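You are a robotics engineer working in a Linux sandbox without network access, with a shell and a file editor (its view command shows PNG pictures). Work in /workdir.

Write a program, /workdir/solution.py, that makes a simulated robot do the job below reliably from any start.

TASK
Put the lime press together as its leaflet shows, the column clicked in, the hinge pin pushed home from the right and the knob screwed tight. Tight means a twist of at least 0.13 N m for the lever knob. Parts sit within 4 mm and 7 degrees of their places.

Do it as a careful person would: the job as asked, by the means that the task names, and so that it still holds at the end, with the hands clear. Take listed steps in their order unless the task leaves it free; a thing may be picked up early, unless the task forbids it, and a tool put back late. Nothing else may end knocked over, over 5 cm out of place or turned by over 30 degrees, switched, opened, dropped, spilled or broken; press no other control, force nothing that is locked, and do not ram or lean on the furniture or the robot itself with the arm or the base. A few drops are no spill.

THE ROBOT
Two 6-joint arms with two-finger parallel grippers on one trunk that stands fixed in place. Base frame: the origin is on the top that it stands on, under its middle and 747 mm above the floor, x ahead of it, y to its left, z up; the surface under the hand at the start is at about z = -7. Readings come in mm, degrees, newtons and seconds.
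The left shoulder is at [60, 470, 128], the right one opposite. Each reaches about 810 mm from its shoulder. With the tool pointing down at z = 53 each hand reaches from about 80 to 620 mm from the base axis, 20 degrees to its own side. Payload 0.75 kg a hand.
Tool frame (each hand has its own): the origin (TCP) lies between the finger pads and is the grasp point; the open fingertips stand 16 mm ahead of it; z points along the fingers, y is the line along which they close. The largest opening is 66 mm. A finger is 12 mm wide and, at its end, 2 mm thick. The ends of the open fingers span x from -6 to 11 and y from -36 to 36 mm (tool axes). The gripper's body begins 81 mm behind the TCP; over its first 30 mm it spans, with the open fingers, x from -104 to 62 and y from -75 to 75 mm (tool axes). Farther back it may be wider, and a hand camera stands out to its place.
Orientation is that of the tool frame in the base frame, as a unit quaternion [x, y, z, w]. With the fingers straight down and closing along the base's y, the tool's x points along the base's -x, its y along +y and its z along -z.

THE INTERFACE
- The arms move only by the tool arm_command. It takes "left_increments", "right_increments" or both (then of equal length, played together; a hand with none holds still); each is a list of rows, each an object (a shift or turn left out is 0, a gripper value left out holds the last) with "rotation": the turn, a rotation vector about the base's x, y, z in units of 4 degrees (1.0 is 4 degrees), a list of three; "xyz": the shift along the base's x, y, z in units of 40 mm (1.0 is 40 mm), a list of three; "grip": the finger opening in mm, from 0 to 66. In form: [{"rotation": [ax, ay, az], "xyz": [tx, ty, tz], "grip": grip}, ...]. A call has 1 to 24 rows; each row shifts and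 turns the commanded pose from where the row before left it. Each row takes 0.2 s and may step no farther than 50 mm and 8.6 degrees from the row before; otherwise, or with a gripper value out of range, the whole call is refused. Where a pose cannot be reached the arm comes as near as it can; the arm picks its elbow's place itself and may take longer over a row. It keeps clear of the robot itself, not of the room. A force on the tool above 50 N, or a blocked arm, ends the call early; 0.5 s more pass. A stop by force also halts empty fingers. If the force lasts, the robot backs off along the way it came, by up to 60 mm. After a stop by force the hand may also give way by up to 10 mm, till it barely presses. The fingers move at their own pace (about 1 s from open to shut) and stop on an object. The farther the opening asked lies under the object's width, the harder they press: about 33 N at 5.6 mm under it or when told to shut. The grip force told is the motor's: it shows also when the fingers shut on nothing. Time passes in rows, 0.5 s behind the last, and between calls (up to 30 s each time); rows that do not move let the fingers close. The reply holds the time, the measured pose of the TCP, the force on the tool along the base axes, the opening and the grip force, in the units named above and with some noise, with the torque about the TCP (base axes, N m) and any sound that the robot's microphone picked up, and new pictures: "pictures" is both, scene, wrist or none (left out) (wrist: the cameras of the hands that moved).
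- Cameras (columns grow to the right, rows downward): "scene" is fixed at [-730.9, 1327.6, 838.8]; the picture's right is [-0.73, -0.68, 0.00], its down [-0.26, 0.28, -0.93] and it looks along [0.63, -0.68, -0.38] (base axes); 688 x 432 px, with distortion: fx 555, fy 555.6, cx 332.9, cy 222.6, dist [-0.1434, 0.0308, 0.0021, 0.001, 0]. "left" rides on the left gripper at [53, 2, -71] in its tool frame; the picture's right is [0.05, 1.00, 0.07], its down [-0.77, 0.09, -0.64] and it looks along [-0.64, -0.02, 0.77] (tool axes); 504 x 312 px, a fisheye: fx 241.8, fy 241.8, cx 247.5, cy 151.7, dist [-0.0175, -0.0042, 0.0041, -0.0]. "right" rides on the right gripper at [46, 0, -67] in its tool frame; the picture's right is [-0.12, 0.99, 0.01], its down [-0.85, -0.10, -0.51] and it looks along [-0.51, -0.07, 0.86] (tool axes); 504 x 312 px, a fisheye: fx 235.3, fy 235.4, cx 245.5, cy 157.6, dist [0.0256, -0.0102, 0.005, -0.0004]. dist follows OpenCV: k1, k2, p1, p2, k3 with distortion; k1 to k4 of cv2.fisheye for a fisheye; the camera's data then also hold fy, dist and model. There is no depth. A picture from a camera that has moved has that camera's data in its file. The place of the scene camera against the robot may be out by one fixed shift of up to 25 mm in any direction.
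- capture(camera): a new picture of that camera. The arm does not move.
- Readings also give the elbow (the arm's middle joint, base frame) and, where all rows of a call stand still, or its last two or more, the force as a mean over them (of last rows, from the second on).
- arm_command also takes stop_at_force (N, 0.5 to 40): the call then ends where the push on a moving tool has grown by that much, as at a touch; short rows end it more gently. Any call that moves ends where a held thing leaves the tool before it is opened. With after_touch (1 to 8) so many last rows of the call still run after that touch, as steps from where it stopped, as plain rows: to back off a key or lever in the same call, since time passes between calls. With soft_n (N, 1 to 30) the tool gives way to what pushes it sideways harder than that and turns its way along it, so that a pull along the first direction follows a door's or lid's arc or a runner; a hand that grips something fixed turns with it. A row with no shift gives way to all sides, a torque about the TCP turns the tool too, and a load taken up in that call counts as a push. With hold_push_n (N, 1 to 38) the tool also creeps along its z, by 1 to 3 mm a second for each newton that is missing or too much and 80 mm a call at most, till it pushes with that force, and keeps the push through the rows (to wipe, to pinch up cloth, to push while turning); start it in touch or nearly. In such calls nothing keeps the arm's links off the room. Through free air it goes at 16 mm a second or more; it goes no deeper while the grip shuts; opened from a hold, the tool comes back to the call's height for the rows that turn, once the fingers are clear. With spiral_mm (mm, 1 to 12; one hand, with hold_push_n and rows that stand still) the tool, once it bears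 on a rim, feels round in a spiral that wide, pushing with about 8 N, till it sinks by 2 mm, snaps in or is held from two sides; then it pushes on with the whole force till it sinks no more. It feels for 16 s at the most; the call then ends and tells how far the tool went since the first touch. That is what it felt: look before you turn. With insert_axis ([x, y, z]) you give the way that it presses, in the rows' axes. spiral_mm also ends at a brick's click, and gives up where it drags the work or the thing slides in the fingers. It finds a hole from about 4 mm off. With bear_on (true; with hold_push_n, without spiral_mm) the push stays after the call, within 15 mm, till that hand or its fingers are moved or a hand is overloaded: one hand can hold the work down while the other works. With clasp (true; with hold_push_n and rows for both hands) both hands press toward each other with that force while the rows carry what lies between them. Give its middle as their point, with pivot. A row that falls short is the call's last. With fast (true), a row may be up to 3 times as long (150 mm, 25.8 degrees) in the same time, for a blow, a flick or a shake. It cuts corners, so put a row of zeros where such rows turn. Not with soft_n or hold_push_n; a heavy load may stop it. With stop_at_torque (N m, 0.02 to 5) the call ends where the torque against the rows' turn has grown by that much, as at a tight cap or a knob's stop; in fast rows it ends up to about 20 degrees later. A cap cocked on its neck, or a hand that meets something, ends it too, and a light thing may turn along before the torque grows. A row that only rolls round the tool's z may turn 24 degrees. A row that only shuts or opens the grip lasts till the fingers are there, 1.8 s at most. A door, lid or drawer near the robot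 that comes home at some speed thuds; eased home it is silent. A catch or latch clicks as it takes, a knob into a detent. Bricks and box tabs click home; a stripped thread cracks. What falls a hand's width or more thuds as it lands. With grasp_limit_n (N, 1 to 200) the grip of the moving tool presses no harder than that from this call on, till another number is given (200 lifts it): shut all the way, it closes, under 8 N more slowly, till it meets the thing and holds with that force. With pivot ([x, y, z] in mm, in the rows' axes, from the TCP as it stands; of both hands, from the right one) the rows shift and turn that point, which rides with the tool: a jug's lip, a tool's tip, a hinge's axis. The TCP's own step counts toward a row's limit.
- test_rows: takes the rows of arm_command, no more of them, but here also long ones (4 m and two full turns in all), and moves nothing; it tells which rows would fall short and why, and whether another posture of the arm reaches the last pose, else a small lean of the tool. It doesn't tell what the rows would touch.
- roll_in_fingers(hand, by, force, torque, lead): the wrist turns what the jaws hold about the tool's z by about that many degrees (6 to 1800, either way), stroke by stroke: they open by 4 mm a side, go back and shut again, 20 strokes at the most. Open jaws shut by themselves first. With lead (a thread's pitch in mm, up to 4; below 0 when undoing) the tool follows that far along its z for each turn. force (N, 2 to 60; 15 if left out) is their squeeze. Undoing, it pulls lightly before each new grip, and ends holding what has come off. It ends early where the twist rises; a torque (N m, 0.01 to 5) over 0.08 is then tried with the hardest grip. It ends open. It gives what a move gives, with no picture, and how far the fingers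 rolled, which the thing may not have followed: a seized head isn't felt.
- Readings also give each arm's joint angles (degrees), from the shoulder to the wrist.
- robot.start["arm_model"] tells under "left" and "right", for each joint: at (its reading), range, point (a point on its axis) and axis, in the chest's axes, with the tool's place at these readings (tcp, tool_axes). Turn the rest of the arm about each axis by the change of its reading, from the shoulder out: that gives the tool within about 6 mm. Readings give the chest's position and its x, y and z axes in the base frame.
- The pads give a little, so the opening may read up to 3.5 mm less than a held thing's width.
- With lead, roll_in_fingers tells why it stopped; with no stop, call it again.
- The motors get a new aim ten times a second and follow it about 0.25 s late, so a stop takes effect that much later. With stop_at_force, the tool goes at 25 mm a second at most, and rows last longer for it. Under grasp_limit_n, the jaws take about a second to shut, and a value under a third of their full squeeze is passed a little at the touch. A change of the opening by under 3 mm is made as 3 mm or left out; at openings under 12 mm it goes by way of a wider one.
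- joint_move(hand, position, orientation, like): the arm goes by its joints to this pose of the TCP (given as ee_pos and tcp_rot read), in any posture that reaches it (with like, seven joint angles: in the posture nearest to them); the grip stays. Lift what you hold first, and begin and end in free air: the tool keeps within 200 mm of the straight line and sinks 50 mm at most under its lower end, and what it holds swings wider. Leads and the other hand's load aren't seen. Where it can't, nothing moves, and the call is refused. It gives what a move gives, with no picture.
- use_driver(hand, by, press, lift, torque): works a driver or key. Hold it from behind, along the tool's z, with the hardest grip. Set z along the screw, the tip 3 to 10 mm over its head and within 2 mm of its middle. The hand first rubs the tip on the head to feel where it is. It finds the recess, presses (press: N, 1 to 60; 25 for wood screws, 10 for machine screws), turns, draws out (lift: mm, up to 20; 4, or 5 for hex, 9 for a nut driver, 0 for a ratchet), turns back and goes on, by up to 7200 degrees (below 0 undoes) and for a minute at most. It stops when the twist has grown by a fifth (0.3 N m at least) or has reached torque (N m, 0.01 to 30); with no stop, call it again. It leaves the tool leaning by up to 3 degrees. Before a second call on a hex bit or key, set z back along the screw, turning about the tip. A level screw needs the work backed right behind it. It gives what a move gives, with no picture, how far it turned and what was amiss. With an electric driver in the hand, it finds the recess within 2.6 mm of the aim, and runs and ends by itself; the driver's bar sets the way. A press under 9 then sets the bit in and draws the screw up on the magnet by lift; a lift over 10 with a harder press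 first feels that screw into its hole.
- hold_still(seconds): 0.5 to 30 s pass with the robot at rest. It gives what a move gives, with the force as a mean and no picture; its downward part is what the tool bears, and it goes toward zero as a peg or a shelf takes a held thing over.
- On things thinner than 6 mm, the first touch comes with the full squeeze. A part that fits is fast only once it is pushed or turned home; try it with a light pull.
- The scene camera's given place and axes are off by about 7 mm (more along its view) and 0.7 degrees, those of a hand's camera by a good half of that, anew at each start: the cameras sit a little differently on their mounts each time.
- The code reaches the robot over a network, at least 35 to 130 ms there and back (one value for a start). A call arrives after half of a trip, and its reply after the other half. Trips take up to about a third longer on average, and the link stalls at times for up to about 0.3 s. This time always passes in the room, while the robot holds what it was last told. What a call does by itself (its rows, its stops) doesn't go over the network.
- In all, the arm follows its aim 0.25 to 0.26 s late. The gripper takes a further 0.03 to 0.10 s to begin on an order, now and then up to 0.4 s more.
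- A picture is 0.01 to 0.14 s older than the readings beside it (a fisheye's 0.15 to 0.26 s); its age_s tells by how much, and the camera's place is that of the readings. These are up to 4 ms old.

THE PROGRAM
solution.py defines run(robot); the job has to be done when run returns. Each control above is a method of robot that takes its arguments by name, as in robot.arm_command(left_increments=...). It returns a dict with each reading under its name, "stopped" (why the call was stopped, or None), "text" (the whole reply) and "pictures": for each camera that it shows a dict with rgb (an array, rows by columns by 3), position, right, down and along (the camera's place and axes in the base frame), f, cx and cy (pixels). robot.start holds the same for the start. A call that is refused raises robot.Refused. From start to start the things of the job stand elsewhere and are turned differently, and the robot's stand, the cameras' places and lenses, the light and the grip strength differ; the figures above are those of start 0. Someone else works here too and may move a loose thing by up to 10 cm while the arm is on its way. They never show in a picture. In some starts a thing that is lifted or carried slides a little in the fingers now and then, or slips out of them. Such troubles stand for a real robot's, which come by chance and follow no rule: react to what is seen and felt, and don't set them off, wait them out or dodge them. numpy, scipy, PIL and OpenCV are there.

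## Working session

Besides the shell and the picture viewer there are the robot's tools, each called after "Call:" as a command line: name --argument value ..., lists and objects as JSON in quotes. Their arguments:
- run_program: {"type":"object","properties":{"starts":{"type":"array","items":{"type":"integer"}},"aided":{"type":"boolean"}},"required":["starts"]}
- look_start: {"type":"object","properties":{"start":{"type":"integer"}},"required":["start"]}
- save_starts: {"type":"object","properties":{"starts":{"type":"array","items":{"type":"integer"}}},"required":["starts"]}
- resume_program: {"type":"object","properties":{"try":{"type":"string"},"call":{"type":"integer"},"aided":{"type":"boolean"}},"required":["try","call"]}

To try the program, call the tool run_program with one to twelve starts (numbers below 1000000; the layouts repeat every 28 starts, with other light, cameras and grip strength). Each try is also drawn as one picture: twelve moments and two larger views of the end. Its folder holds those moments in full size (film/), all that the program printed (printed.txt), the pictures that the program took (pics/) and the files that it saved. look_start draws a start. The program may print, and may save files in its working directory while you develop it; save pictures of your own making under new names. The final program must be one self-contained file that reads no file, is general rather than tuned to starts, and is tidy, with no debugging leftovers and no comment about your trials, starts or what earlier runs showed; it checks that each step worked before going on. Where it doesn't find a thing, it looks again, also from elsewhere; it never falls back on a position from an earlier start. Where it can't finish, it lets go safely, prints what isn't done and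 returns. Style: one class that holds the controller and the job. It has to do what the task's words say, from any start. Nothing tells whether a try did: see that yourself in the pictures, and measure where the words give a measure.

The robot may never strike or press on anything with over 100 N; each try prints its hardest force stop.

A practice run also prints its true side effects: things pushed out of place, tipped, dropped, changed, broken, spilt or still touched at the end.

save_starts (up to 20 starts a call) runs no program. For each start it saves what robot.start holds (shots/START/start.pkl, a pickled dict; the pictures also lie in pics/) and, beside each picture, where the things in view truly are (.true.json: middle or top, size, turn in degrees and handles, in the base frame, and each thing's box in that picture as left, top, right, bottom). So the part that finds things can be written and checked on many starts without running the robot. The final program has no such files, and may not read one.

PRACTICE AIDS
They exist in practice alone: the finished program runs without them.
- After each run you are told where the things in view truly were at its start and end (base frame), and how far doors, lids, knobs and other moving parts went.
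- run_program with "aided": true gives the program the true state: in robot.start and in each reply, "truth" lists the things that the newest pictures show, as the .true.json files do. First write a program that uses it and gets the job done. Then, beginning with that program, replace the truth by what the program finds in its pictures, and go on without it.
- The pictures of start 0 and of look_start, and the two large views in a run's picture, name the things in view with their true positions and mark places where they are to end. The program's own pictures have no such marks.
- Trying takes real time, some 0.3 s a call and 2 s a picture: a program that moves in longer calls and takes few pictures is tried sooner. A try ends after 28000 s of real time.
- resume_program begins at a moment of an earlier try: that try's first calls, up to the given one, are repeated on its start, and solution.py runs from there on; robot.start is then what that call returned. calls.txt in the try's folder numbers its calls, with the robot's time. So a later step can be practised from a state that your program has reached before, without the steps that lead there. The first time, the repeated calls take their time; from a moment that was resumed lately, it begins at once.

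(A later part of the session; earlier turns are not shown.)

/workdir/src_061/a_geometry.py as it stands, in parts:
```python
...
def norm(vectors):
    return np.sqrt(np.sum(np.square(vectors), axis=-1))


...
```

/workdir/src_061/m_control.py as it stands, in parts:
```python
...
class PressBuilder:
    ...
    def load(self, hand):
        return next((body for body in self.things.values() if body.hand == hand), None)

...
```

Call:
run_program --starts '[84,85,86,87,88,89,90,91,92,93,94,95]' --aided true

```text
start 84: the program ran to its end; ended at 543 s after 268 calls; force stops 0; side effects: none; picture: runs/062_start84/film.png
truly, at the start (base frame, mm): lime press base middle [247.0, -92.0, 38.0], turned -75.0 degrees; steel juice cup middle [512.0, -79.0, 19.0], turned 71.0 degrees; funnel holder middle [301.0, -384.0, 6.0], turned -107.0 degrees; press funnel middle [502.0, 65.0, 12.0], turned -128.0 degrees; strainer cone middle [376.0, -2.0, 11.0], turned -55.0 degrees; return spring middle [328.0, -288.0, 16.0], turned 102.0 degrees; press head middle [474.0, -242.0, 9.0], turned -104.0 degrees; press lever middle [638.0, 182.0, 18.0], turned 17.0 degrees; hinge pin middle [355.0, 202.0, 12.0], turned 65.0 degrees; press column middle [451.0, 203.0, 90.0], turned 75.0 degrees; lever knob middle [209.0, 163.0, 8.0], turned -103.0 degrees; press parts rack middle [369.0, 181.0, 13.0], turned -105.0 degrees; lime press leaflet middle [664.0, -245.0, 131.0], turned -89.0 degrees; green clay cup middle [352.0, 447.0, 18.0], turned -132.0 degrees
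truly, at the end (base frame, mm): lime press base middle [247.0, -91.0, 38.0], turned -74.0 degrees; steel juice cup middle [512.0, -79.0, 19.0], turned 71.0 degrees; funnel holder middle [301.0, -384.0, 6.0], turned -107.0 degrees; press funnel middle [502.0, 65.0, 12.0], turned -128.0 degrees; strainer cone middle [376.0, -2.0, 11.0], turned -55.0 degrees; return spring middle [328.0, -288.0, 16.0], turned 102.0 degrees; press head middle [474.0, -242.0, 9.0], turned -104.0 degrees; press lever middle [638.0, 182.0, 18.0], turned 17.0 degrees; hinge pin middle [355.0, 202.0, 12.0], turned 65.0 degrees; press column middle [451.0, 203.0, 90.0], turned 75.0 degrees; lever knob middle [209.0, 163.0, 8.0], turned -103.0 degrees; green clay cup middle [352.0, 447.0, 18.0], turned -132.0 degrees; yellow clay cup middle [305.0, 555.0, 18.0], turned -98.0 degrees; blue clay cup middle [386.0, 574.0, 18.0], turned -68.0 degrees; press parts rack middle [369.0, 181.0, 13.0], turned -105.0 degrees

start 85: the program ran to its end; ended at 1397 s after 1089 calls; force stops 0; side effects: none; picture: runs/062_start85/film.png
truly, at the start (base frame, mm): lime press base middle [315.0, -7.0, 41.0], turned 84.0 degrees; steel juice cup middle [240.0, -180.0, 23.0], turned -42.0 degrees; funnel holder middle [376.0, -202.0, 12.0], turned -80.0 degrees; press funnel middle [477.0, 256.0, 18.0], turned 100.0 degrees; strainer cone middle [376.0, -429.0, 16.0], turned 165.0 degrees; return spring middle [156.0, -245.0, 21.0], turned 46.0 degrees; press head middle [161.0, -46.0, 15.0], turned -25.0 degrees; press lever middle [186.0, 170.0, 23.0], turned -127.0 degrees; hinge pin middle [327.0, 291.0, 8.0], turned -2.0 degrees; press column middle [498.0, 172.0,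 89.0], turned 84.0 degrees; lever knob middle [95.0, 77.0, 14.0], turned 129.0 degrees; press parts rack middle [427.0, 141.0, 19.0], turned -96.0 degrees; lime press leaflet middle [563.0, -352.0, 130.0], turned -98.0 degrees; green clay cup middle [333.0, 395.0, 27.0], turned -129.0 degrees; blue clay cup middle [436.0, 483.0, 27.0], turned -43.0 degrees; yellow clay cup middle [332.0, 499.0, 27.0], turned -133.0 degrees
truly, at the end (base frame, mm): lime press base middle [269.0, 3.0, 41.0], turned 18.0 degrees; steel juice cup middle [278.0, -20.0, 34.0], turned -83.0 degrees; funnel holder middle [268.0, 7.0, 94.0], turned 18.0 degrees; press funnel middle [278.0, -21.0, 84.0], turned 78.0 degrees; strainer cone middle [279.0, -22.0, 110.0], turned -169.0 degrees; return spring middle [255.0, 49.0, 129.0], turned 109.0 degrees; press head middle [268.0, 9.0, 164.0], turned 18.0 degrees; press lever middle [277.0, -17.0, 203.0], turned 18.0 degrees; hinge pin middle [257.0, 49.0, 204.0], turned 18.0 degrees; press column middle [255.0, 48.0, 133.0], turned 18.0 degrees; lever knob middle [299.0, -85.0, 227.0], turned -62.0 degrees; blue clay cup middle [436.0, 483.0, 27.0], turned -43.0 degrees; lime press leaflet middle [563.0, -352.0, 130.0], turned -98.0 degrees

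start 86: the program ran to its end; ended at 1361 s after 1133 calls; force stops 0; side effects: none; picture: runs/062_start86/film.png
truly, at the start (base frame, mm): lime press base middle [458.0, -62.0, 36.0], turned -171.0 degrees; steel juice cup middle [477.0, -298.0, 17.0], turned 171.0 degrees; funnel holder middle [314.0, -238.0, 5.0], turned 133.0 degrees; press funnel middle [212.0, -43.0, 11.0], turned -8.0 degrees; strainer cone middle [318.0, -71.0, 10.0], turned -80.0 degrees; return spring middle [128.0, -104.0, 14.0], turned -162.0 degrees; press head middle [357.0, -426.0, 8.0], turned 175.0 degrees; press lever middle [533.0, 118.0, 17.0], turned 81.0 degrees; hinge pin middle [228.0, 41.0, 11.0], turned -22.0 degrees; press column middle [384.0, 158.0, 87.0], turned 98.0 degrees; lever knob middle [154.0, 71.0, 7.0], turned 145.0 degrees; blue clay cup middle [391.0, 480.0, 19.0], turned -42.0 degrees; green clay cup middle [304.0, 358.0, 19.0], turned -85.0 degrees; yellow clay cup middle [220.0, 469.0, 19.0], turned -53.0 degrees; lime press leaflet middle [675.0, -312.0, 127.0], turned -86.0 degrees; tasting carrier leaflet middle [586.0, 743.0, 127.0], turned -85.0 degrees
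truly, at the end (base frame, mm): lime press base middle [358.0, -57.0, 36.0], turned 14.0 degrees; steel juice cup middle [364.0, -81.0, 29.0], turned -146.0 degrees; funnel holder middle [357.0, -52.0, 92.0], turned 14.0 degrees; press funnel middle [364.0, -80.0, 82.0], turned 15.0 degrees; strainer cone middle [365.0, -81.0, 109.0], turned -82.0 degrees; return spring middle [346.0, -8.0, 129.0], turned -123.0 degrees; press head middle [356.0, -49.0, 167.0], turned 14.0 degrees; press lever middle [365.0, -79.0, 208.0], turned 15.0 degrees; hinge pin middle [349.0, -7.0, 209.0], turned 14.0 degrees; press column middle [346.0, -7.0, 134.0], turned 14.0 degrees; lever knob middle [384.0, -152.0, 233.0], turned -63.0 degrees; green clay cup middle [304.0, 358.0, 19.0], turned -85.0 degrees; yellow clay cup middle [220.0, 469.0, 19.0], turned -53.0 degrees; blue clay cup middle [391.0, 480.0, 19.0], turned -42.0 degrees

start 87: the program ran to its end; ended at 1514 s after 1138 calls; force stops 0; side effects: none; picture: runs/062_start87/film.png
truly, at the start (base frame, mm): lime press base middle [255.0, -73.0, 37.0], turned -92.0 degrees; steel juice cup middle [82.0, -281.0, 19.0], turned 86.0 degrees; funnel holder middle [346.0, -231.0, 7.0], turned -72.0 degrees; press funnel middle [166.0, 217.0, 11.0], turned -19.0 degrees; strainer cone middle [196.0, -366.0, 12.0], turned 127.0 degrees; return spring middle [190.0, -211.0, 16.0], turned -123.0 degrees; press head middle [332.0, -409.0, 10.0], turned -73.0 degrees; press lever middle [499.0, -26.0, 18.0], turned -127.0 degrees; hinge pin middle [379.0, 159.0, 3.0], turned 124.0 degrees; press column middle [304.0, 162.0, 87.0], turned 89.0 degrees; lever knob middle [124.0, -67.0, 9.0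], turned 91.0 degrees; blue clay cup middle [372.0, 481.0, 21.0], turned -127.0 degrees; lime press leaflet middle [533.0, -368.0, 135.0], turned -95.0 degrees; yellow clay cup middle [290.0, 502.0, 21.0], turned -98.0 degrees; green clay cup middle [293.0, 368.0, 21.0], turned -56.0 degrees; deck rest middle [405.0, 703.0, 0.0], turned 80.0 degrees
truly, at the end (base frame, mm): lime press base middle [210.0, -51.0, 37.0], turned -100.0 degrees; steel juice cup middle [185.0, -46.0, 30.0], turned -37.0 degrees; funnel holder middle [214.0, -52.0, 93.0], turned -101.0 degrees; press funnel middle [185.0, -46.0, 83.0], turned -42.0 degrees; strainer cone middle [185.0, -47.0, 110.0], turned 158.0 degrees; return spring middle [259.0, -61.0, 129.0], turned 65.0 degrees; press head middle [217.0, -52.0, 166.0], turned -100.0 degrees; press lever middle [188.0, -42.0, 206.0], turned -104.0 degrees; hinge pin middle [258.0, -63.0, 208.0], turned -102.0 degrees; press column middle [259.0, -60.0, 134.0], turned 80.0 degrees; lever knob middle [116.0, -24.0, 231.0], turned 74.0 degrees; green clay cup middle [293.0, 368.0, 21.0], turned -56.0 degrees; yellow clay cup middle [290.0, 502.0, 21.0], turned -98.0 degrees; blue clay cup middle [372.0, 481.0, 21.0], turned -127.0 degrees; lime press leaflet middle [533.0, -368.0, 135.0], turned -95.0 degrees; press parts rack middle [233.0, 122.0, 14.0], turned -90.0 degrees

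start 88: the program ran to its end; ended at 1419 s after 1130 calls; force stops 0; side effects: none; picture: runs/062_start88/film.png
truly, at the start (base frame, mm): lime press base middle [350.0, -57.0, 36.0], turned -102.0 degrees; steel juice cup middle [107.0, -114.0, 17.0], turned 133.0 degrees; funnel holder middle [354.0, -247.0, 5.0], turned -134.0 degrees; press funnel middle [195.0, 188.0, 11.0], turned -73.0 degrees; strainer cone middle [152.0, -301.0, 10.0], turned -80.0 degrees; return spring middle [177.0, -216.0, 14.0], turned 150.0 degrees; press head middle [373.0, -368.0, 8.0], turned 107.0 degrees; press lever middle [533.0, 129.0, 17.0], turned -50.0 degrees; hinge pin middle [368.0, 125.0, 11.0], turned 130.0 degrees; press column middle [418.0, 148.0, 88.0], turned 68.0 degrees; lever knob middle [147.0, 2.0, 7.0], turned -104.0 degrees; press parts rack middle [335.0, 137.0, 12.0], turned -112.0 degrees; lime press leaflet middle [561.0, -386.0, 127.0], turned -97.0 degrees; green clay cup middle [352.0, 382.0, 16.0], turned -113.0 degrees
truly, at the end (base frame, mm): lime press base middle [269.0, -71.0, 36.0], turned 36.0 degrees; steel juice cup middle [284.0, -91.0, 29.0], turned 156.0 degrees; funnel holder middle [266.0, -67.0, 93.0], turned 35.0 degrees; press funnel middle [283.0, -92.0, 82.0], turned -69.0 degrees; strainer cone middle [285.0, -93.0, 110.0], turned 31.0 degrees; return spring middle [240.0, -28.0, 131.0], turned 168.0 degrees; press head middle [265.0, -64.0, 169.0], turned 35.0 degrees; press lever middle [284.0, -88.0, 210.0], turned 37.0 degrees; hinge pin middle [242.0, -27.0, 211.0], turned 36.0 degrees; press column middle [239.0, -29.0, 135.0], turned 35.0 degrees; lever knob middle [329.0, -150.0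, 236.0], turned -50.0 degrees; green clay cup middle [352.0, 382.0, 16.0], turned -113.0 degrees; yellow clay cup middle [339.0, 542.0, 16.0], turned -37.0 degrees; blue clay cup middle [431.0, 477.0, 16.0], turned -62.0 degrees; lime press leaflet middle [561.0, -386.0, 127.0], turned -97.0 degrees; press parts rack middle [335.0, 138.0, 12.0], turned -112.0 degrees

start 89: the program ran to its end; ended at 1416 s after 1112 calls; force stops 0; side effects: none; picture: runs/062_start89/film.png
truly, at the start (base frame, mm): lime press base middle [400.0, -262.0, 36.0], turned 176.0 degrees; steel juice cup middle [119.0, -194.0, 19.0], turned 87.0 degrees; funnel holder middle [503.0, -73.0, 7.0], turned -27.0 degrees; press funnel middle [180.0, 32.0, 13.0], turned -166.0 degrees; strainer cone middle [149.0, -342.0, 12.0], turned 21.0 degrees; return spring middle [332.0, -425.0, 16.0], turned 101.0 degrees; press head middle [430.0, -470.0, 10.0], turned 25.0 degrees; press lever middle [326.0, -43.0, 18.0], turned 100.0 degrees; hinge pin middle [259.0, 136.0, 4.0], turned -9.0 degrees; press column middle [476.0, 135.0, 83.0], turned 98.0 degrees; lever knob middle [204.0, -45.0, 9.0], turned -150.0 degrees; blue clay cup middle [335.0, 459.0, 20.0], turned -139.0 degrees; green clay cup middle [342.0, 311.0, 20.0], turned -78.0 degrees; deck rest middle [380.0, 633.0, 1.0], turned -95.0 degrees; yellow clay cup middle [182.0, 387.0, 20.0], turned -137.0 degrees; tasting carrier leaflet middle [593.0, 675.0, 126.0], turned -90.0 degrees
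truly, at the end (base frame, mm): lime press base middle [294.0, -150.0, 36.0], turned 83.0 degrees; steel juice cup middle [317.0, -153.0, 29.0], turned 157.0 degrees; funnel holder middle [290.0, -150.0, 88.0], turned 84.0 degrees; press funnel middle [318.0, -153.0, 78.0], turned 146.0 degrees; strainer cone middle [319.0, -152.0, 103.0], turned -63.0 degrees; return spring middle [248.0, -144.0, 122.0], turned -6.0 degrees; press head middle [287.0, -149.0, 156.0], turned 83.0 degrees; press lever middle [315.0, -152.0, 194.0], turned 84.0 degrees; hinge pin middle [248.0, -142.0, 195.0], turned 84.0 degrees; press column middle [247.0, -145.0, 126.0], turned 84.0 degrees; lever knob middle [384.0, -159.0, 218.0], turned -109.0 degrees; blue clay cup middle [335.0, 459.0, 20.0], turned -139.0 degrees; green clay cup middle [342.0, 311.0, 20.0], turned -78.0 degrees; yellow clay cup middle [182.0, 387.0, 20.0], turned -137.0 degrees; deck rest middle [380.0, 633.0, 1.0], turned -95.0 degrees

start 90: the program ran to its end; ended at 1421 s after 1073 calls; force stops 0; side effects: none; picture: runs/062_start90/film.png
truly, at the start (base frame, mm): lime press base middle [344.0, -84.0, 35.0], turned -85.0 degrees; steel juice cup middle [193.0, -68.0, 17.0], turned 150.0 degrees; funnel holder middle [272.0, -248.0, 5.0], turned -93.0 degrees; press funnel middle [549.0, 165.0, 11.0], turned 99.0 degrees; strainer cone middle [10.0, -181.0, 10.0], turned -119.0 degrees; return spring middle [195.0, -443.0, 14.0], turned 80.0 degrees; press head middle [335.0, -363.0, 8.0], turned -87.0 degrees; press lever middle [393.0, 144.0, 26.0], turned 68.0 degrees; hinge pin middle [458.0, 222.0, 4.0], turned 87.0 degrees; press column middle [489.0, 165.0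, 85.0], turned 70.0 degrees; lever knob middle [239.0, 48.0, 7.0], turned -89.0 degrees; lime press leaflet middle [561.0, -326.0, 125.0], turned -91.0 degrees; press parts rack middle [409.0, 151.0, 12.0], turned -110.0 degrees
truly, at the end (base frame, mm): lime press base middle [347.0, -26.0, 35.0], turned 1.0 degrees; steel juice cup middle [348.0, -50.0, 28.0], turned 90.0 degrees; funnel holder middle [347.0, -21.0, 90.0], turned 1.0 degrees; press funnel middle [347.0, -50.0, 80.0], turned 98.0 degrees; strainer cone middle [347.0, -52.0, 107.0], turned -156.0 degrees; return spring middle [346.0, 24.0, 126.0], turned 12.0 degrees; press head middle [347.0, -18.0, 163.0], turned 1.0 degrees; press lever middle [348.0, -48.0, 203.0], turned 2.0 degrees; hinge pin middle [349.0, 24.0, 204.0], turned 2.0 degrees; press column middle [346.0, 24.0, 131.0], turned 1.0 degrees; lever knob middle [350.0, -122.0, 228.0], turned 28.0 degrees; green clay cup middle [341.0, 409.0, 19.0], turned -128.0 degrees; yellow clay cup middle [287.0, 520.0, 19.0], turned -100.0 degrees; blue clay cup middle [366.0, 493.0, 19.0], turned -119.0 degrees; lime press leaflet middle [561.0, -326.0, 125.0], turned -91.0 degrees; press parts rack middle [409.0, 152.0, 12.0], turned -110.0 degrees

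start 91: the program ran to its end; ended at 2959 s after 1936 calls; force stops 0; side effects: none; picture: runs/062_start91/film.png
truly, at the start (base frame, mm): lime press base middle [349.0, -47.0, 39.0], turned -98.0 degrees; steel juice cup middle [201.0, -142.0, 20.0], turned 109.0 degrees; funnel holder middle [420.0, -200.0, 8.0], turned -83.0 degrees; press funnel middle [467.0, 222.0, 14.0], turned 89.0 degrees; strainer cone middle [71.0, -87.0, 13.0], turned 50.0 degrees; return spring middle [327.0, -360.0, 17.0], turned 38.0 degrees; press head middle [439.0, -303.0, 11.0], turned -93.0 degrees; press lever middle [510.0, 28.0, 20.0], turned -20.0 degrees; hinge pin middle [278.0, 271.0, 4.0], turned -10.0 degrees; press column middle [392.0, 196.0, 89.0], turned 99.0 degrees; lever knob middle [165.0, -12.0, 10.0], turned -137.0 degrees; press parts rack middle [323.0, 151.0, 15.0], turned -87.0 degrees; green clay cup middle [318.0, 409.0, 20.0], turned -80.0 degrees; lime press leaflet middle [607.0, -357.0, 118.0], turned -89.0 degrees
truly, at the end (base frame, mm): lime press base middle [315.0, -42.0, 39.0], turned -42.0 degrees; steel juice cup middle [299.0, -61.0, 31.0], turned 21.0 degrees; funnel holder middle [318.0, -38.0, 95.0], turned -42.0 degrees; press funnel middle [298.0, -60.0, 84.0], turned 111.0 degrees; strainer cone middle [298.0, -60.0, 111.0], turned -41.0 degrees; return spring middle [350.0, -4.0, 131.0], turned -47.0 degrees; press head middle [321.0, -36.0, 169.0], turned -42.0 degrees; press lever middle [300.0, -58.0, 209.0], turned -42.0 degrees; hinge pin middle [351.0, -6.0, 211.0], turned -43.0 degrees; press column middle [349.0, -4.0, 136.0], turned -42.0 degrees; lever knob middle [249.0, -115.0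, 235.0], turned -65.0 degrees; green clay cup middle [318.0, 409.0, 20.0], turned -80.0 degrees; yellow clay cup middle [269.0, 530.0, 20.0], turned -108.0 degrees; blue clay cup middle [410.0, 505.0, 20.0], turned -111.0 degrees; press parts rack middle [323.0, 153.0, 15.0], turned -86.0 degrees; lime press leaflet middle [607.0, -357.0, 118.0], turned -89.0 degrees

start 92: the program ran to its end; ended at 1415 s after 1141 calls; force stops 0; side effects: none; picture: runs/062_start92/film.png
truly, at the start (base frame, mm): lime press base middle [332.0, -3.0, 33.0], turned -90.0 degrees; steel juice cup middle [159.0, -28.0, 16.0], turned -73.0 degrees; funnel holder middle [379.0, -235.0, 4.0], turned -99.0 degrees; press funnel middle [226.0, 282.0, 10.0], turned 53.0 degrees; strainer cone middle [82.0, -155.0, 9.0], turned -53.0 degrees; return spring middle [307.0, -475.0, 13.0], turned -75.0 degrees; press head middle [363.0, -388.0, 7.0], turned -158.0 degrees; press lever middle [535.0, 51.0, 15.0], turned 101.0 degrees; hinge pin middle [390.0, 264.0, 0.0], turned 104.0 degrees; press column middle [432.0, 194.0, 81.0], turned 81.0 degrees; lever knob middle [117.0, 118.0, 6.0], turned -109.0 degrees; press parts rack middle [360.0, 166.0, 11.0], turned -99.0 degrees; lime press leaflet middle [612.0, -295.0, 135.0], turned -93.0 degrees
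truly, at the end (base frame, mm): lime press base middle [304.0, -4.0, 33.0], turned 9.0 degrees; steel juice cup middle [308.0, -26.0, 26.0], turned -124.0 degrees; funnel holder middle [304.0, 1.0, 86.0], turned 9.0 degrees; press funnel middle [308.0, -27.0, 76.0], turned 41.0 degrees; strainer cone middle [308.0, -28.0, 102.0], turned -60.0 degrees; return spring middle [297.0, 43.0, 121.0], turned 46.0 degrees; press head middle [304.0, 4.0, 156.0], turned 9.0 degrees; press lever middle [308.0, -25.0, 194.0], turned 10.0 degrees; hinge pin middle [300.0, 45.0, 196.0], turned 9.0 degrees; press column middle [297.0, 44.0, 125.0], turned 9.0 degrees; lever knob middle [320.0, -95.0, 219.0], turned 106.0 degrees; green clay cup middle [339.0, 438.0, 16.0], turned -94.0 degrees; blue clay cup middle [346.0, 610.0, 16.0], turned -110.0 degrees; lime press leaflet middle [612.0, -295.0, 135.0], turned -93.0 degrees; press parts rack middle [359.0, 169.0, 11.0], turned -98.0 degrees

start 93: the program ran to its end; ended at 1321 s after 1048 calls; force stops 0; side effects: none; picture: runs/062_start93/film.png
truly, at the start (base frame, mm): lime press base middle [303.0, -169.0, 45.0], turned 75.0 degrees; steel juice cup middle [145.0, -156.0, 26.0], turned 102.0 degrees; funnel holder middle [402.0, -329.0, 13.0], turned 168.0 degrees; press funnel middle [406.0, 40.0, 30.0], turned 144.0 degrees; strainer cone middle [166.0, -289.0, 18.0], turned 108.0 degrees; return spring middle [295.0, -304.0, 23.0], turned -109.0 degrees; press head middle [287.0, -453.0, 17.0], turned 18.0 degrees; press lever middle [115.0, 58.0, 25.0], turned 166.0 degrees; hinge pin middle [374.0, 181.0, 20.0], turned -117.0 degrees; press column middle [455.0, 186.0, 97.0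], turned 123.0 degrees; lever knob middle [296.0, -54.0, 15.0], turned -180.0 degrees; blue clay cup middle [420.0, 463.0, 24.0], turned -76.0 degrees; green clay cup middle [302.0, 425.0, 24.0], turned -128.0 degrees; yellow clay cup middle [244.0, 504.0, 24.0], turned -119.0 degrees; deck rest middle [419.0, 685.0, 5.0], turned -91.0 degrees; tasting carrier leaflet middle [655.0, 680.0, 132.0], turned -91.0 degrees
truly, at the end (base frame, mm): lime press base middle [254.0, -122.0, 45.0], turned 4.0 degrees; steel juice cup middle [256.0, -147.0, 37.0], turned 106.0 degrees; funnel holder middle [254.0, -117.0, 103.0], turned 4.0 degrees; press funnel middle [257.0, -147.0, 92.0], turned 127.0 degrees; strainer cone middle [258.0, -147.0, 119.0], turned 51.0 degrees; return spring middle [251.0, -70.0, 140.0], turned -136.0 degrees; press head middle [254.0, -114.0, 179.0], turned 4.0 degrees; press lever middle [254.0, -146.0, 220.0], turned 3.0 degrees; hinge pin middle [254.0, -70.0, 221.0], turned 3.0 degrees; press column middle [250.0, -70.0, 145.0], turned 4.0 degrees; lever knob middle [258.0, -223.0, 246.0], turned 178.0 degrees; green clay cup middle [302.0, 425.0, 24.0], turned -128.0 degrees; yellow clay cup middle [244.0, 504.0, 24.0], turned -119.0 degrees; blue clay cup middle [420.0, 463.0, 24.0], turned -76.0 degrees; lime press leaflet middle [610.0, -383.0, 132.0], turned -91.0 degrees

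start 94: the program ran to its end; ended at 2468 s after 1498 calls; force stops 0; side effects: none; picture: runs/062_start94/film.png
truly, at the start (base frame, mm): lime press base middle [354.0, -112.0, 34.0], turned -81.0 degrees; steel juice cup middle [193.0, -338.0, 17.0], turned -165.0 degrees; funnel holder middle [577.0, -100.0, 6.0], turned -150.0 degrees; press funnel middle [205.0, 58.0, 11.0], turned 171.0 degrees; strainer cone middle [472.0, -195.0, 10.0], turned 3.0 degrees; return spring middle [216.0, -435.0, 14.0], turned -126.0 degrees; press head middle [341.0, -390.0, 9.0], turned 127.0 degrees; press lever middle [527.0, 166.0, 16.0], turned 161.0 degrees; hinge pin middle [380.0, 72.0, 11.0], turned -120.0 degrees; press column middle [416.0, 116.0, 80.0], turned 89.0 degrees; lever knob middle [215.0, -183.0, 8.0], turned -178.0 degrees; deck rest middle [456.0, 723.0, 0.0], turned -109.0 degrees; blue clay cup middle [463.0, 436.0, 21.0], turned -64.0 degrees; yellow clay cup middle [271.0, 414.0, 21.0], turned -62.0 degrees; tasting carrier leaflet middle [674.0, 648.0, 134.0], turned -94.0 degrees; lime press leaflet middle [600.0, -414.0, 134.0], turned -94.0 degrees
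truly, at the end (base frame, mm): lime press base middle [257.0, -88.0, 34.0], turned -132.0 degrees; steel juice cup middle [239.0, -72.0, 27.0], turned 49.0 degrees; funnel holder middle [260.0, -91.0, 85.0], turned -132.0 degrees; press funnel middle [239.0, -72.0, 75.0], turned -155.0 degrees; strainer cone middle [237.0, -70.0, 102.0], turned -74.0 degrees; return spring middle [292.0, -118.0, 119.0], turned -137.0 degrees; press head middle [253.0, -82.0, 133.0], turned -138.0 degrees; press lever middle [527.0, 166.0, 16.0], turned 161.0 degrees; hinge pin middle [378.0, 74.0, 11.0], turned -120.0 degrees; press column middle [292.0, -119.0, 123.0], turned 48.0 degrees; lever knob middle [215.0, -183.0, 8.0], turned -178.0 degrees; yellow clay cup middle [271.0, 414.0, 21.0], turned -62.0 degrees; green clay cup middle [358.0, 306.0, 21.0], turned -130.0 degrees; blue clay cup middle [463.0, 436.0, 21.0], turned -64.0 degrees; lime press leaflet middle [600.0, -414.0, 134.0], turned -94.0 degrees

start 95: the program ran to its end; ended at 1316 s after 1025 calls; force stops 0; side effects: none; picture: runs/062_start95/film.png
truly, at the start (base frame, mm): lime press base middle [389.0, -45.0, 41.0], turned -79.0 degrees; steel juice cup middle [293.0, -190.0, 23.0], turned -162.0 degrees; funnel holder middle [457.0, -256.0, 11.0], turned 59.0 degrees; press funnel middle [196.0, 153.0, 17.0], turned 29.0 degrees; strainer cone middle [145.0, -266.0, 15.0], turned -95.0 degrees; return spring middle [306.0, -319.0, 20.0], turned 159.0 degrees; press head middle [375.0, -429.0, 14.0], turned 59.0 degrees; press lever middle [523.0, -79.0, 22.0], turned 1.0 degrees; hinge pin middle [439.0, 142.0, 17.0], turned 28.0 degrees; press column middle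 [487.0, 185.0, 91.0], turned 90.0 degrees; lever knob middle [220.0, -84.0, 12.0], turned 132.0 degrees; blue clay cup middle [441.0, 467.0, 25.0], turned -77.0 degrees; green clay cup middle [307.0, 441.0, 25.0], turned -119.0 degrees; yellow clay cup middle [257.0, 530.0, 25.0], turned -116.0 degrees; deck rest middle [422.0, 696.0, 4.0], turned -76.0 degrees; lime press leaflet middle [654.0, -353.0, 139.0], turned -90.0 degrees
truly, at the end (base frame, mm): lime press base middle [321.0, -50.0, 41.0], turned 8.0 degrees; steel juice cup middle [325.0, -75.0, 34.0], turned 174.0 degrees; funnel holder middle [319.0, -46.0, 96.0], turned 7.0 degrees; press funnel middle [323.0, -77.0, 86.0], turned 8.0 degrees; strainer cone middle [323.0, -78.0, 112.0], turned -150.0 degrees; return spring middle [314.0, -1.0, 132.0], turned -42.0 degrees; press head middle [319.0, -43.0, 169.0], turned 7.0 degrees; press lever middle [322.0, -73.0, 209.0], turned 7.0 degrees; hinge pin middle [317.0, 0.0, 210.0], turned 9.0 degrees; press column middle [314.0, -1.0, 137.0], turned 7.0 degrees; lever knob middle [331.0, -147.0, 234.0], turned 110.0 degrees; green clay cup middle [307.0, 441.0, 25.0], turned -119.0 degrees; yellow clay cup middle [257.0, 530.0, 25.0], turned -116.0 degrees; blue clay cup middle [441.0, 467.0, 25.0], turned -77.0 degrees; press parts rack middle [416.0, 147.0, 18.0], turned -89.0 degrees
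```

```bash
cd /workdir/dev && ./sm 062 100; ./lg 062_start84
```

```text
062_start84: scale 1.0 table -8.4 bas54 hol69 hea61 lea64 rac68 col60 lev61 cup60 fun51 con70 spr45 pin59 kno84|site [203.5 31.1] -134.4 [] 8 24.4|76 STOPr the arm was blocked|76 !! the base doesn't slide.|site [204.2 29.7] -134.3 [] 8 24.5|113 STOPr the arm was blocked|113 !! the base doesn't slide.|site [204.3 30.0] -134.3 [] 8 24.5|150 STOPr the arm was blocked|150 !! the base doesn't slide.|site [204.1 30.0] -134.4 [] 8 24.5|189 STOPr the arm was blocked|189 !! the base doesn't slide.|site [204.2 29.8] -134.2 [] 8 24.5|226 STOPr the arm was blocked|226 !! the base doesn't slide.|site [204.0 30.4] -134.2 [] 8 24.5|263 STOPr the arm was blocked|263 !! Giving up, as the base doesn't slide. Not fitted: column, cup, holder, funnel, cone, spring, |== end call 268 t 542.7 cpu 222|
062_start85: scale 0.9 table -1.2 bas61 hol70 hea64 lea74 rac65 col72 lev60 cup64 fun48 con57 spr53 pin71 kno83|site [260.5 50.5] -75.7 ['head'] 8 20.1|173 HEARD snap|col178|cup229|hol317|fun372|387 STOPr the held thing left the tool|387 !! the cone has slipped out of the fingers.|con473|spr573|652 STOPl it sank|hea689|lev754|pin891|kno1087|1087 !! The lime press is put together.|== end call 1089 t 1397.2 cpu 123|
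062_start86: scale 1.0 table -10.5 bas69 hol70 hea62 lea68 rac65 col66 lev61 cup60 fun53 con72 spr48 pin72 kno83|site [336.5 -12.2] -81.0 ['cone'] 26 21.6|254 HEARD snap|col259|cup311|hol412|fun469|con525|spr615|hea718|lev782|pin909|kno1131|1131 !! The lime press is put together.|== end call 1133 t 1360.5 cpu 110|
062_start87: scale 1.0 table -5.4 bas71 hol68 hea58 lea73 rac64 col67 lev61 cup50 con70 spr57 pin70 kno82 fun47|site [259.3 -55.7] 168.2 ['knob'] 7 26.1|181 HEARD snap|col186|cup239|314 STOPr it sank|hol357|fun413|con470|spr586|666 STOPr it sank|hea707|lev770|pin935|kno1136|1136 !! The lime press is put together.|== end call 1138 t 1514.5 cpu 175|
062_start88: scale 1.0 table -8.2 bas64 hol69 hea63 lea73 rac66 col68 lev59 cup64 fun56 con76 spr65 pin67 kno83|site [233.0 -31.1] -51.9 [] 16 24.4|179 HEARD snap|col184|cup238|hol331|fun388|con448|spr550|hea669|lev791|pin913|kno1128|1128 !! The lime press is put together.|== end call 1130 t 1419.2 cpu 140|
062_start89: scale 0.9 table -7.6 bas43 hol67 hea63 lea66 rac66 col66 lev61 cup55 fun51 con68 spr44 pin69 kno83|site [243.9 -144.0] -2.9 [] 10 19.2|176 HEARD snap|col181|cup235|hol343|fun402|con465|533 STOPr it sank|spr599|675 !! the head is off its seat.|hea717|lev782|pin886|kno1110|1110 !! The lime press is put together.|== end call 1112 t 1416.4 cpu 140|
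062_start90: scale 1.0 table -5.5 bas74 hol69 hea65 lea81 rac65 col68 lev60 cup61 fun48 con64 spr54 pin67 kno84|site [337.8 27.3] -85.0 [] 10 25.2|180 HEARD snap|col185|189 !! the cup isn't where it was.|cup276|hol370|fun422|con480|spr565|hea641|lev703|pin827|kno1071|1071 !! The lime press is put together.|== end call 1073 t 1421.3 cpu 116|
062_start91: scale 1.0 table -6.1 bas69 hol71 hea65 lea65 rac69 col70 lev64 cup65 fun52 con71 spr46 pin70 kno84|site [314.6 -7.4] -88.0 [] 12 19.4|159 HEARD snap|col164|cup216|hol332|fun390|con447|spr534|hea612|lev675|pin798|974 STOPr the held thing left the tool|975 STOPr the held thing left the tool|993 !! the knob has come off its stud.|1188 !! the knob is nowhere to be seen.|1393 !! the knob is nowhere to be seen.|1576 !! the knob is nowhere to be seen.|1753 !! the knob is nowhere to be seen.|1935 !! Giving up, as the knob is nowhere to be seen. Not fitted: knob|== end call 1936 t 2958.8 cpu 197|
062_start92: scale 0.9 table -6.9 bas50 hol68 hea61 lea66 rac67 col68 lev58 cup55 fun52 con72 spr45 pin67 kno83|site [299.9 40.2] -80.3 [] 11 20.5|184 HEARD snap|col189|cup240|hol334|fun391|con488|560 STOPr it sank|608 STOPr it sank|spr656|hea737|lev800|pin925|kno1139|1139 !! The lime press is put together.|== end call 1141 t 1414.9 cpu 122|
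062_start93: scale 1.0 table -1.0 bas57 hol68 hea67 lea79 rac66 col75 lev58 cup61 fun50 con70 spr37 pin64 kno83|site [258.6 -67.2] -85.2 ['knob'] 12 19.8|224 HEARD snap|col229|cup281|hol374|fun429|con487|spr573|hea652|lev718|pin836|kno1046|1046 !! The lime press is put together.|== end call 1048 t 1321.2 cpu 144|
062_start94: scale 0.9 table -8.9 bas42 hol70 hea62 lea72 rac68 col66 lev59 cup65 fun56 con65 spr63 pin70 kno84|site [286.9 -117.0] 138.8 [] 10 21.2|151 HEARD snap|col156|cup208|hol353|fun413|con472|spr573|668 !! the head doesn't show in the fingers.|837 !! the head is nowhere to be seen.|1002 !! the head is nowhere to be seen.|1167 !! the head is nowhere to be seen.|1332 !! the head is nowhere to be seen.|1497 !! Giving up, as the head is nowhere to be seen. Not fitted: head, lever, pin, knob|== end call 1498 t 2468.4 cpu 283|
062_start95: scale 1.0 table -2.8 bas72 hol65 hea60 lea71 rac68 col69 lev57 cup57 fun54 con78 spr50 pin61 kno83|site [309.9 0.2] -79.8 [] 10 15.2|158 HEARD snap|col163|cup214|hol302|fun359|con416|spr504|hea615|lev680|pin811|kno1023|1023 !! The lime press is put together.|== end call 1025 t 1315.8 cpu 116|
scale 1.04 table -8.45 bas54 hol69 hea61 lea64 rac68 col60 lev61 cup60 fun51 con70 spr45 pin59 kno84
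site [203.5 31.16] -134.41 [] 8 24.49
54 # grasp base right c0.0 [-2 0 68 -180 0 0]
57 m1 base s0.70/221 [.4 -.1 2.5 0 .1 -.1]
63 adv .2 n5 [.1 0 -.2] r0.2 F [0 2 3]
64 grip 37.7 32.5
76 STOPPED stopped in row 1 (right hand): the arm was blocked; the commanded pose is now the measured one
76 !! Trying again, as the base doesn't slide.
90 m1 press s0.68/383 [.1 -1.4 -2.1 .4 .1 .4]
site [204.21 29.79] -134.36 [] 8 24.5
91 # grasp base right c0.0 [-2 0 68 -180 0 0]
94 m1 base s0.70/210 [-.1 .7 2 1.2 .4 .1]
100 adv .1 n5 [0 -.3 -.1] r0.1 F [-1 1 2]
101 grip 37.7 32.9
113 STOPPED stopped in row 1 (right hand): the arm was blocked; the commanded pose is now the measured one
113 !! Trying again, as the base doesn't slide.
127 m1 press s0.68/383 [-.1 -1 -2.1 .2 .1 .3]
site [204.34 30.04] -134.31 [] 8 24.5
128 # grasp base right c0.0 [-2 0 68 -180 0 0]
131 m1 base s0.70/211 [-.1 .5 1.9 .8 .5 0]
137 adv -.2 n5 [.4 -.3 .2] r0.1 F [1 0 2]
138 grip 37.7 32.9
150 STOPPED stopped in row 1 (right hand): the arm was blocked; the commanded pose is now the measured one
150 !! Trying again, as the base doesn't slide.
164 m1 press s0.69/384 [.1 -1 -1.8 .3 0 .2]
site [204.17 30.08] -134.4 [] 8 24.5
165 # grasp base right c0.0 [-2 0 68 -180 0 0]
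168 m1 base s0.70/210 [0 .5 1.9 .8 .2 .2]
175 adv -.3 n6 [-.1 .1 .3] r0.1 F [0 1 3]
176 grip 37.7 33.3
189 STOPPED stopped in row 1 (right hand): the arm was blocked; the commanded pose is now the measured one
189 !! Trying again, as the base doesn't slide.
203 m1 press s0.68/380 [-.1 -1.4 -1.7 .3 .1 .5]
site [204.28 29.85] -134.27 [] 8 24.5
204 # grasp base right c0.0 [-2 0 68 -180 0 0]
207 m1 base s0.72/207 [0 1 2.1 1 .6 -.1]
213 adv -1.0 n5 [.7 1.1 1] r0.4 F [-2 -3 1]
214 grip 37.7 32.9
226 STOPPED stopped in row 1 (right hand): the arm was blocked; the commanded pose is now the measured one
226 !! Trying again, as the base doesn't slide.
240 m1 press s0.68/380 [-.2 -1.1 -2.2 .2 .2 .1]
site [204.09 30.42] -134.2 [] 8 24.5
241 # grasp base right c0.0 [-2 0 68 -180 0 0]
244 m1 base s0.71/207 [.3 .9 1.7 .8 .5 0]
250 adv .5 n5 [.7 -.1 -.5] r0.1 F [0 1 2]
251 grip 37.7 33.1
263 STOPPED stopped in row 1 (right hand): the arm was blocked; the commanded pose is now the measured one
263 !! Giving up, as the base doesn't slide. Not fitted: column, cup, holder, funnel, cone, spring, head, lever, pin, knob
== end call 268 t 542.7 cpu 222
```

```bash
cd /workdir/dev && cat calls.py; python calls.py 062_start84 right 63 77; ./lg 062_start91 800 1030; ./lg 062_start94 573 720
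```

```text
from harness import *
d=sorted(glob.glob(f'/workdir/runs/{sys.argv[1]}*'))[0];h=sys.argv[2]
for n,k,kw,r in pickle.load(open(d+'/calls.pkl','rb')):
    if int(sys.argv[3])<=n<=int(sys.argv[4]) and k!='capture':
        R=kw.get(h+'_increments',[]);print(n,k[:4],len(R),'cmd',40*np.sum([x['xyz'] for x in R],axis=0).round(3) if R else '','pos',r[h+'_ee_pos'],'q',read_joints(r,h),'F',r[h+'_force'],'o',r[h+'_opening'],r[h+'_gripper_force'],r['stopped'] or '')
63 arm_ 1 cmd [ 0.16 -0.24 -1.16] pos [303.5, -80.8, 63.4] q [58.43 25.81 85.51 -1.12 70.01 45.23] F [0.4, 1.7, 3.2] o 46.1 0.1 
64 arm_ 3 cmd [0. 0. 0.] pos [302.9, -80.8, 62.7] q [58.36 25.9  85.5  -0.79 70.09 45.03] F [0.9, 1.8, 9.7] o 37.7 32.5 
65 arm_ 1 cmd [-4.92  6.    2.36] pos [302.9, -80.8, 62.7] q [58.36 25.9  85.5  -0.79 70.09 45.03] F [-1.7, -7.4, 3.1] o 37.7 33.2 
66 arm_ 1 cmd [-4.32  4.16  0.  ] pos [303.0, -80.9, 62.7] q [58.34 25.92 85.47 -0.79 70.14 45.03] F [-0.9, -11.4, 1.7] o 37.7 33.4 
67 arm_ 1 cmd [-4.4   4.12  0.  ] pos [302.9, -80.5, 63.1] q [58.52 26.1  85.1  -1.13 70.58 45.28] F [-1.7, -13.8, 3.0] o 37.7 33.7 
68 arm_ 1 cmd [-4.56  3.96 -0.12] pos [302.8, -80.1, 63.6] q [58.68 26.36 84.59 -1.43 71.2  45.5 ] F [-1.2, -18.4, 4.8] o 37.7 32.8 
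69 arm_ 1 cmd [-4.12  4.92 -0.28] pos [302.8, -80.1, 63.6] q [58.69 26.42 84.48 -1.45 71.36 45.61] F [-2.5, -22.2, 10.1] o 37.7 32.8 
70 arm_ 1 cmd [-4.72  3.8  -0.28] pos [302.8, -80.1, 63.5] q [58.7  26.43 84.48 -1.5  71.35 45.73] F [-3.4, -27.7, 11.7] o 37.7 33.5 
71 arm_ 1 cmd [-4.8   3.68 -0.24] pos [302.9, -80.0, 63.5] q [58.83 26.61 84.21 -1.81 71.68 46.  ] F [-1.8, -31.1, 14.5] o 37.7 33.2 
72 arm_ 1 cmd [-4.92  3.52 -0.24] pos [302.9, -80.1, 63.5] q [58.82 26.6  84.21 -1.81 71.68 46.  ] F [0.5, -26.1, 14.6] o 37.7 33.3 
73 arm_ 1 cmd [-4.96  3.52 -0.2 ] pos [302.9, -80.1, 63.5] q [58.82 26.6  84.21 -1.81 71.68 46.  ] F [1.7, -29.9, 16.2] o 37.7 33.4 
74 arm_ 1 cmd [-5.    3.44 -0.2 ] pos [302.9, -80.2, 63.5] q [58.82 26.57 84.26 -1.81 71.66 45.99] F [1.4, -29.6, 16.1] o 37.7 32.9 
75 arm_ 1 cmd [-5.    3.48 -0.2 ] pos [302.9, -80.1, 63.6] q [58.88 26.57 84.25 -1.94 71.66 46.2 ] F [1.3, -34.6, 18.3] o 37.7 33.1 
76 arm_ 1 cmd [-5.04  3.4  -0.24] pos [302.9, -79.6, 63.3] q [58.94 26.69 84.12 -2.02 71.68 46.3 ] F [0.7, 1.1, -2.5] o 37.7 32.9 stopped in row 1 (right hand): the arm was blocked; the commanded pose is now the measured one
77 arm_ 1 cmd [1.   1.68 3.96] pos [302.9, -79.7, 63.2] q [58.93 26.69 84.13 -2.01 71.68 46.23] F [0.9, -0.5, -2.3] o 37.7 32.7 
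802 m1 knob s0.79/42 [-.1 1 1 0 .1 .2]
808 adv -.7 n5 [0 -.2 .7] r0.1 F [1 2 2]
809 grip 31.0 33.1
812 m1 knob s0.80/42 [1.4 .2 -2 0 .8 .5]
815 m1 knob s0.79/42 [-.1 0 .1 0 1.7 0]
820 m1 lever s0.63/166 [1.9 .3 .4 .4 .2 .1]
823 adv .0 n2 [-.7 -.3 -.1] r0.3 F [6 6 4]
830 m1 knob s0.80/79 [-.3 -.1 .4 0 .1 0]
830 m knob s0.79/79 [-.4 0 .5 0 -.6 0] lever s0.61/330 [.1 .1 1 0 0 .3]
830 m knob s0.79/79 [.3 0 -.4 0 .1 0] lever s0.64/331 [-.6 -.2 .4 -.2 -.3 -.3]
839 adv .7 n9 [-.3 .9 -.7] r0.3 F [4 3 7]
842 adv 7.9 n3 [-.8 .9 -7.9] r0.3 F [-3 -8 9]
844 grip 31.2 11.6
851 m knob s0.76/64 [2.1 .4 2.4 0 0 0]
854 m knob s0.79/60 [.2 0 .3 0 0 0]
855 grip 31.7 9.6
863 stroke [.06 .01 .06 .05 .05 .03]
867 m knob s0.78/61 [1.6 .4 -1.4 0 0 0]
868 grip 31.7 8.8
876 stroke [.05 .08 .04 .05 .03 .05]
880 m knob s0.78/61 [1 .1 -1.3 0 0 0]
883 m knob s0.79/60 [0 .1 .2 0 0 0]
884 grip 31.7 9.4
892 stroke [0 .04 .02 .04 .05 -.01]
896 m knob s0.78/61 [1.8 0 -1.2 0 0 0]
897 grip 32.2 9.5
905 stroke [.03 -.01 .06 .03 .05 .03]
909 m knob s0.78/61 [1.1 .1 -.9 0 0 0]
912 m knob s0.79/60 [.2 0 0 0 0 0]
913 grip 31.7 8.9
921 stroke [.03 .02 .02 .07 .03 .04]
925 m knob s0.78/61 [1.6 -.1 -1.6 0 0 0]
926 grip 31.7 9.3
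934 stroke [.02 .01 .03 .03 .04 .02]
938 m knob s0.79/60 [0 -.1 -.8 0 0 0]
939 grip 31.7 9.3
945 stroke [.04 .03 .02 .12]
949 m knob s0.80/60 [-2.7 -.2 -.5 0 0 0]
952 m knob s0.80/60 [-.2 0 0 0 0 0]
953 grip 31.7 17.1
967 stroke [.1 .07 .12 .12 .13 .14 .16 .17 .19 .22 .17 .19]
971 m knob s0.79/60 [-1.7 .2 -.2 0 0 0]
972 grip 31.9 9.2
974 STOPPED stopped in row 5 (right hand): the held thing left the tool; the commanded pose is now the measured one
975 STOPPED stopped in row 4 (right hand): the held thing left the tool; the commanded pose is now the measured one
980 stroke [.04 -.02 .03 .05 .02 .07]
984 m knob s0.13/42 [-.2 -3.8 -.2 0 0 0]
987 m knob s0.16/62 [1.7 -1.9 .4 0 0 0]
989 grip .0 25.8
993 !! Trying again, as the knob has come off its stud.
1004 m2 press s0.41/825 [12.3 -27 1.5 -.1 -.2 -20.3]
1011 m5NO lever s0.20/194 [1 7.2 -2.3 -2.8 1.7 6.7]
573 m1 press s0.62/650 [-1.1 1.5 -.8 .1 0 0]
573 m1 spring s0.69/122 [.1 .6 1.7 .1 -1.3 .1]
573 ## fitted spring 573
574 # grasp head right c0.5 [42 0 34 0 170 0]
577 m1 head s0.77/186 [.1 .2 1.9 0 .6 -.2]
583 adv -.4 n5 [.8 -.4 .5] r0.2 F [0 1 2]
584 grip 16.3 33.3
587 m1 head s0.72/190 [.3 .6 -.1 0 .2 0]
591 m1 head s0.61/190 [-.4 -.1 .5 0 -.1 .1]
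596 m2 press s0.55/195 [.3 -.1 .6 .1 .1 -.3]
599 adv .4 n2 [-.5 .8 -.4] r0.3 F [3 5 0]
606 m1 head s0.61/404 [-.2 0 .1 0 -.3 0]
606 m head s0.61/402 [0 0 .1 0 -.2 0] press s0.58/357 [.7 -.5 2.5 0 0 1]
606 m head s0.60/404 [.1 0 0 0 .3 0] column s0.67/104 [.4 .1 .1 0 0 -.1]
619 adv 11.3 n13 [.1 -.9 -11.6] r0.7 F [-3 -1 5]
623 adv -.4 n3 [.9 .6 -.4] r0.2 F [-3 -4 -6]
631 m1 head s0.62/405 [.1 .1 -.1 0 .3 .1]
631 m head s0.61/404 [0 0 0 0 -.2 0] press s0.60/315 [.3 .2 .7 0 0 -.7]
631 m head s0.61/406 [.1 0 0 0 .3 0] column s0.69/89 [.4 .2 -.2 -.1 0 0]
632 adv .6 n1 [1.4 -.4 -.6] r0.3 F [-2 -4 -4]
647 adv 1.4 n15 [1 -.6 -1.6] r0.3 F [-2 3 11]
650 adv 24.2 n3 [2.5 -2 -24.5] r0.9 F [-6 -1 20]
655 adv 28.3 n5 [.8 -.1 -28.4] r0.4 F [-7 0 16]
660 adv -1.2 n4 [-.9 .3 -1.1] r0.4 F [-1 1 -6]
668 m7NO head s0.38/352 [4.4 .1 3.7 0 35.1 0]
668 !! Trying again, as the head doesn't show in the fingers.
682 m2 press s0.58/739 [-.2 -2.6 -2.4 -.1 -.2 .3]
689 m2 press s0.49/528 [.6 .9 1.3 0 0 .8]
689 m10NO head s0.22/366 [.4 -.4 23.2 8.1 -1.3 -1.5]
717 m2NO head s0.32/201 [1.8 .5 3.5 -6.1 9.8 -5.1]
```

```bash
cd /workdir/dev && cat > t40.py <<'EOF'
from harness import *
for d in sorted(sum((glob.glob(f'/workdir/runs/{r}*') for r in sys.argv[1:]),[])):
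    L=[l.split() for l in open(d+'/log.txt')];C={n:(k,kw,r) for n,k,kw,r in pickle.load(open(d+'/calls.pkl','rb'))};o=''
    for i,w in enumerate(L):
        if w[1:4]==['#','grasp','base']:
            h=w[4];g=next((int(x[0]) for x in L[i:i+5] if x[1]=='grip'),None)
            if g is None: continue
            R=list(itertools.takewhile(lambda r:r[h+'_gripper_force']>20,(C[n][2] for n in range(g,max(C)))))
            if len(R)<4: continue
            P=np.array([r[h+'_ee_pos'] for r in R]);F=np.array([r[h+'_force'] for r in R]);mv=norm(np.diff(P,axis=0));go=np.r_[False,mv>1]
            o+=f" {h[0]} n{len(R)} go{go.sum()} way{mv.sum():.0f} jump{mv.max():.0f} Fh{np.median(norm(F[go,:2])) if go.any() else 0:.0f}/{norm(F[:,:2]).max():.0f} Fz{np.median(F[go,2]) if go.any() else 0:.0f}/{F[:,2].min():.0f}..{F[:,2].max():.0f} dz{(P[:,2]-P[0,2]).min():.1f}..{(P[:,2]-P[0,2]).max():.1f}|"
    print(d[-3:],o[:230])
EOF
python t40.py 059 060 062
```

```text
t28  r n30 go6 way75 jump28 Fh14/29 Fz-6/-12..10 dz-2.7..0.0| r n20 go10 way70 jump13 Fh12/16 Fz-1/-7..4 dz-2.3..1.3|
t30  r n74 go64 way288 jump11 Fh11/16 Fz-0/-5..1 dz-1.5..2.3|
t31  r n15 go13 way69 jump7 Fh11/12 Fz-2/-5..3 dz-0.9..0.0|
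t33  r n41 go38 way223 jump13 Fh8/11 Fz-1/-5..9 dz-1.0..0.4|
t34  r n32 go30 way126 jump7 Fh14/17 Fz0/-3..7 dz-2.8..0.9|
t35  r n28 go26 way116 jump7 Fh14/19 Fz-3/-13..3 dz-2.5..0.1|
t36  r n44 go28 way128 jump17 Fh15/22 Fz-3/-8..4 dz-0.7..1.3| l n6 go3 way7 jump2 Fh14/14 Fz-0/-1..6 dz-0.4..0.0|
t38  r n24 go22 way117 jump8 Fh10/11 Fz-2/-6..2 dz-0.7..0.4|
t41  r n56 go54 way290 jump11 Fh10/14 Fz-2/-10..5 dz-0.5..0.3|
t43  r n38 go37 way130 jump6 Fh8/12 Fz-1/-8..4 dz-0.9..0.0|
t44  r n70 go68 way376 jump8 Fh8/12 Fz-6/-13..3 dz-0.7..1.6|
t45  r n30 go26 way147 jump16 Fh12/17 Fz-4/-15..6 dz-2.1..0.0|
t46  r n25 go22 way127 jump9 Fh12/15 Fz-5/-12..3 dz-2.6..0.4|
t47  r n43 go40 way230 jump13 Fh11/18 Fz-2/-21..6 dz-1.3..0.0|
t48  r n29 go27 way151 jump8 Fh11/15 Fz-2/-11..11 dz-1.9..0.0|
t49  r n26 go23 way92 jump6 Fh8/13 Fz-0/-1..4 dz-9.5..0.0| r n34 go33 way172 jump7 Fh10/13 Fz-3/-7..2 dz-8.2..0.0|
t50  r n54 go49 way278 jump20 Fh15/20 Fz-5/-13..4 dz-2.9..0.9|
t51  r n29 go27 way134 jump8 Fh11/15 Fz-5/-12..4 dz-2.7..0.0|
t52  r n45 go43 way210 jump9 Fh9/13 Fz-6/-9..5 dz-2.0..2.6|
t53  r n77 go49 way200 jump11 Fh11/17 Fz-4/-11..5 dz-1.1..0.6|
t84  r n14 go0 way3 jump1 Fh0/35 Fz0/-2..18 dz0.0..0.9| r n14 go0 way2 jump1 Fh0/29 Fz0/-3..10 dz0.0..0.4| r n14 go0 way2 jump1 Fh0/29 Fz0/-2..16 dz0.0..0.6| r n15 go0 way2 jump1 Fh0/30 Fz0/-3..15 dz0.0..0.4| r n14 go0 way3 jump1 Fh0/
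t85  r n19 go17 way59 jump6 Fh10/15 Fz0/-6..9 dz-2.0..0.0|
t86  r n96 go81 way324 jump10 Fh11/17 Fz-0/-9..3 dz-2.2..2.6|
t87  r n17 go13 way71 jump7 Fh11/14 Fz-1/-4..7 dz-1.4..0.0|
t88  r n50 go47 way219 jump9 Fh10/15 Fz-4/-9..9 dz-2.3..1.0|
t89  r n40 go39 way221 jump8 Fh7/8 Fz-5/-8..2 dz-1.2..0.1|
t90  r n27 go25 way127 jump9 Fh10/14 Fz-3/-5..6 dz-1.0..0.0|
t91  r n30 go29 way122 jump9 Fh12/16 Fz-2/-7..6 dz-1.9..0.2|
t92  r n42 go26 way117 jump9 Fh10/14 Fz-4/-9..4 dz-0.7..0.2| l n4 go1 way3 jump2 Fh11/13 Fz0/-0..3 dz0.0..0.1|
t93  r n30 go24 way97 jump7 Fh11/14 Fz0/-6..5 dz-2.2..0.0|
t94  r n24 go22 way116 jump7 Fh9/12 Fz1/-2..4 dz0.0..0.4|
t95  r n31 go28 way146 jump9 Fh10/13 Fz-1/-9..6 dz-2.0..0.2|
```

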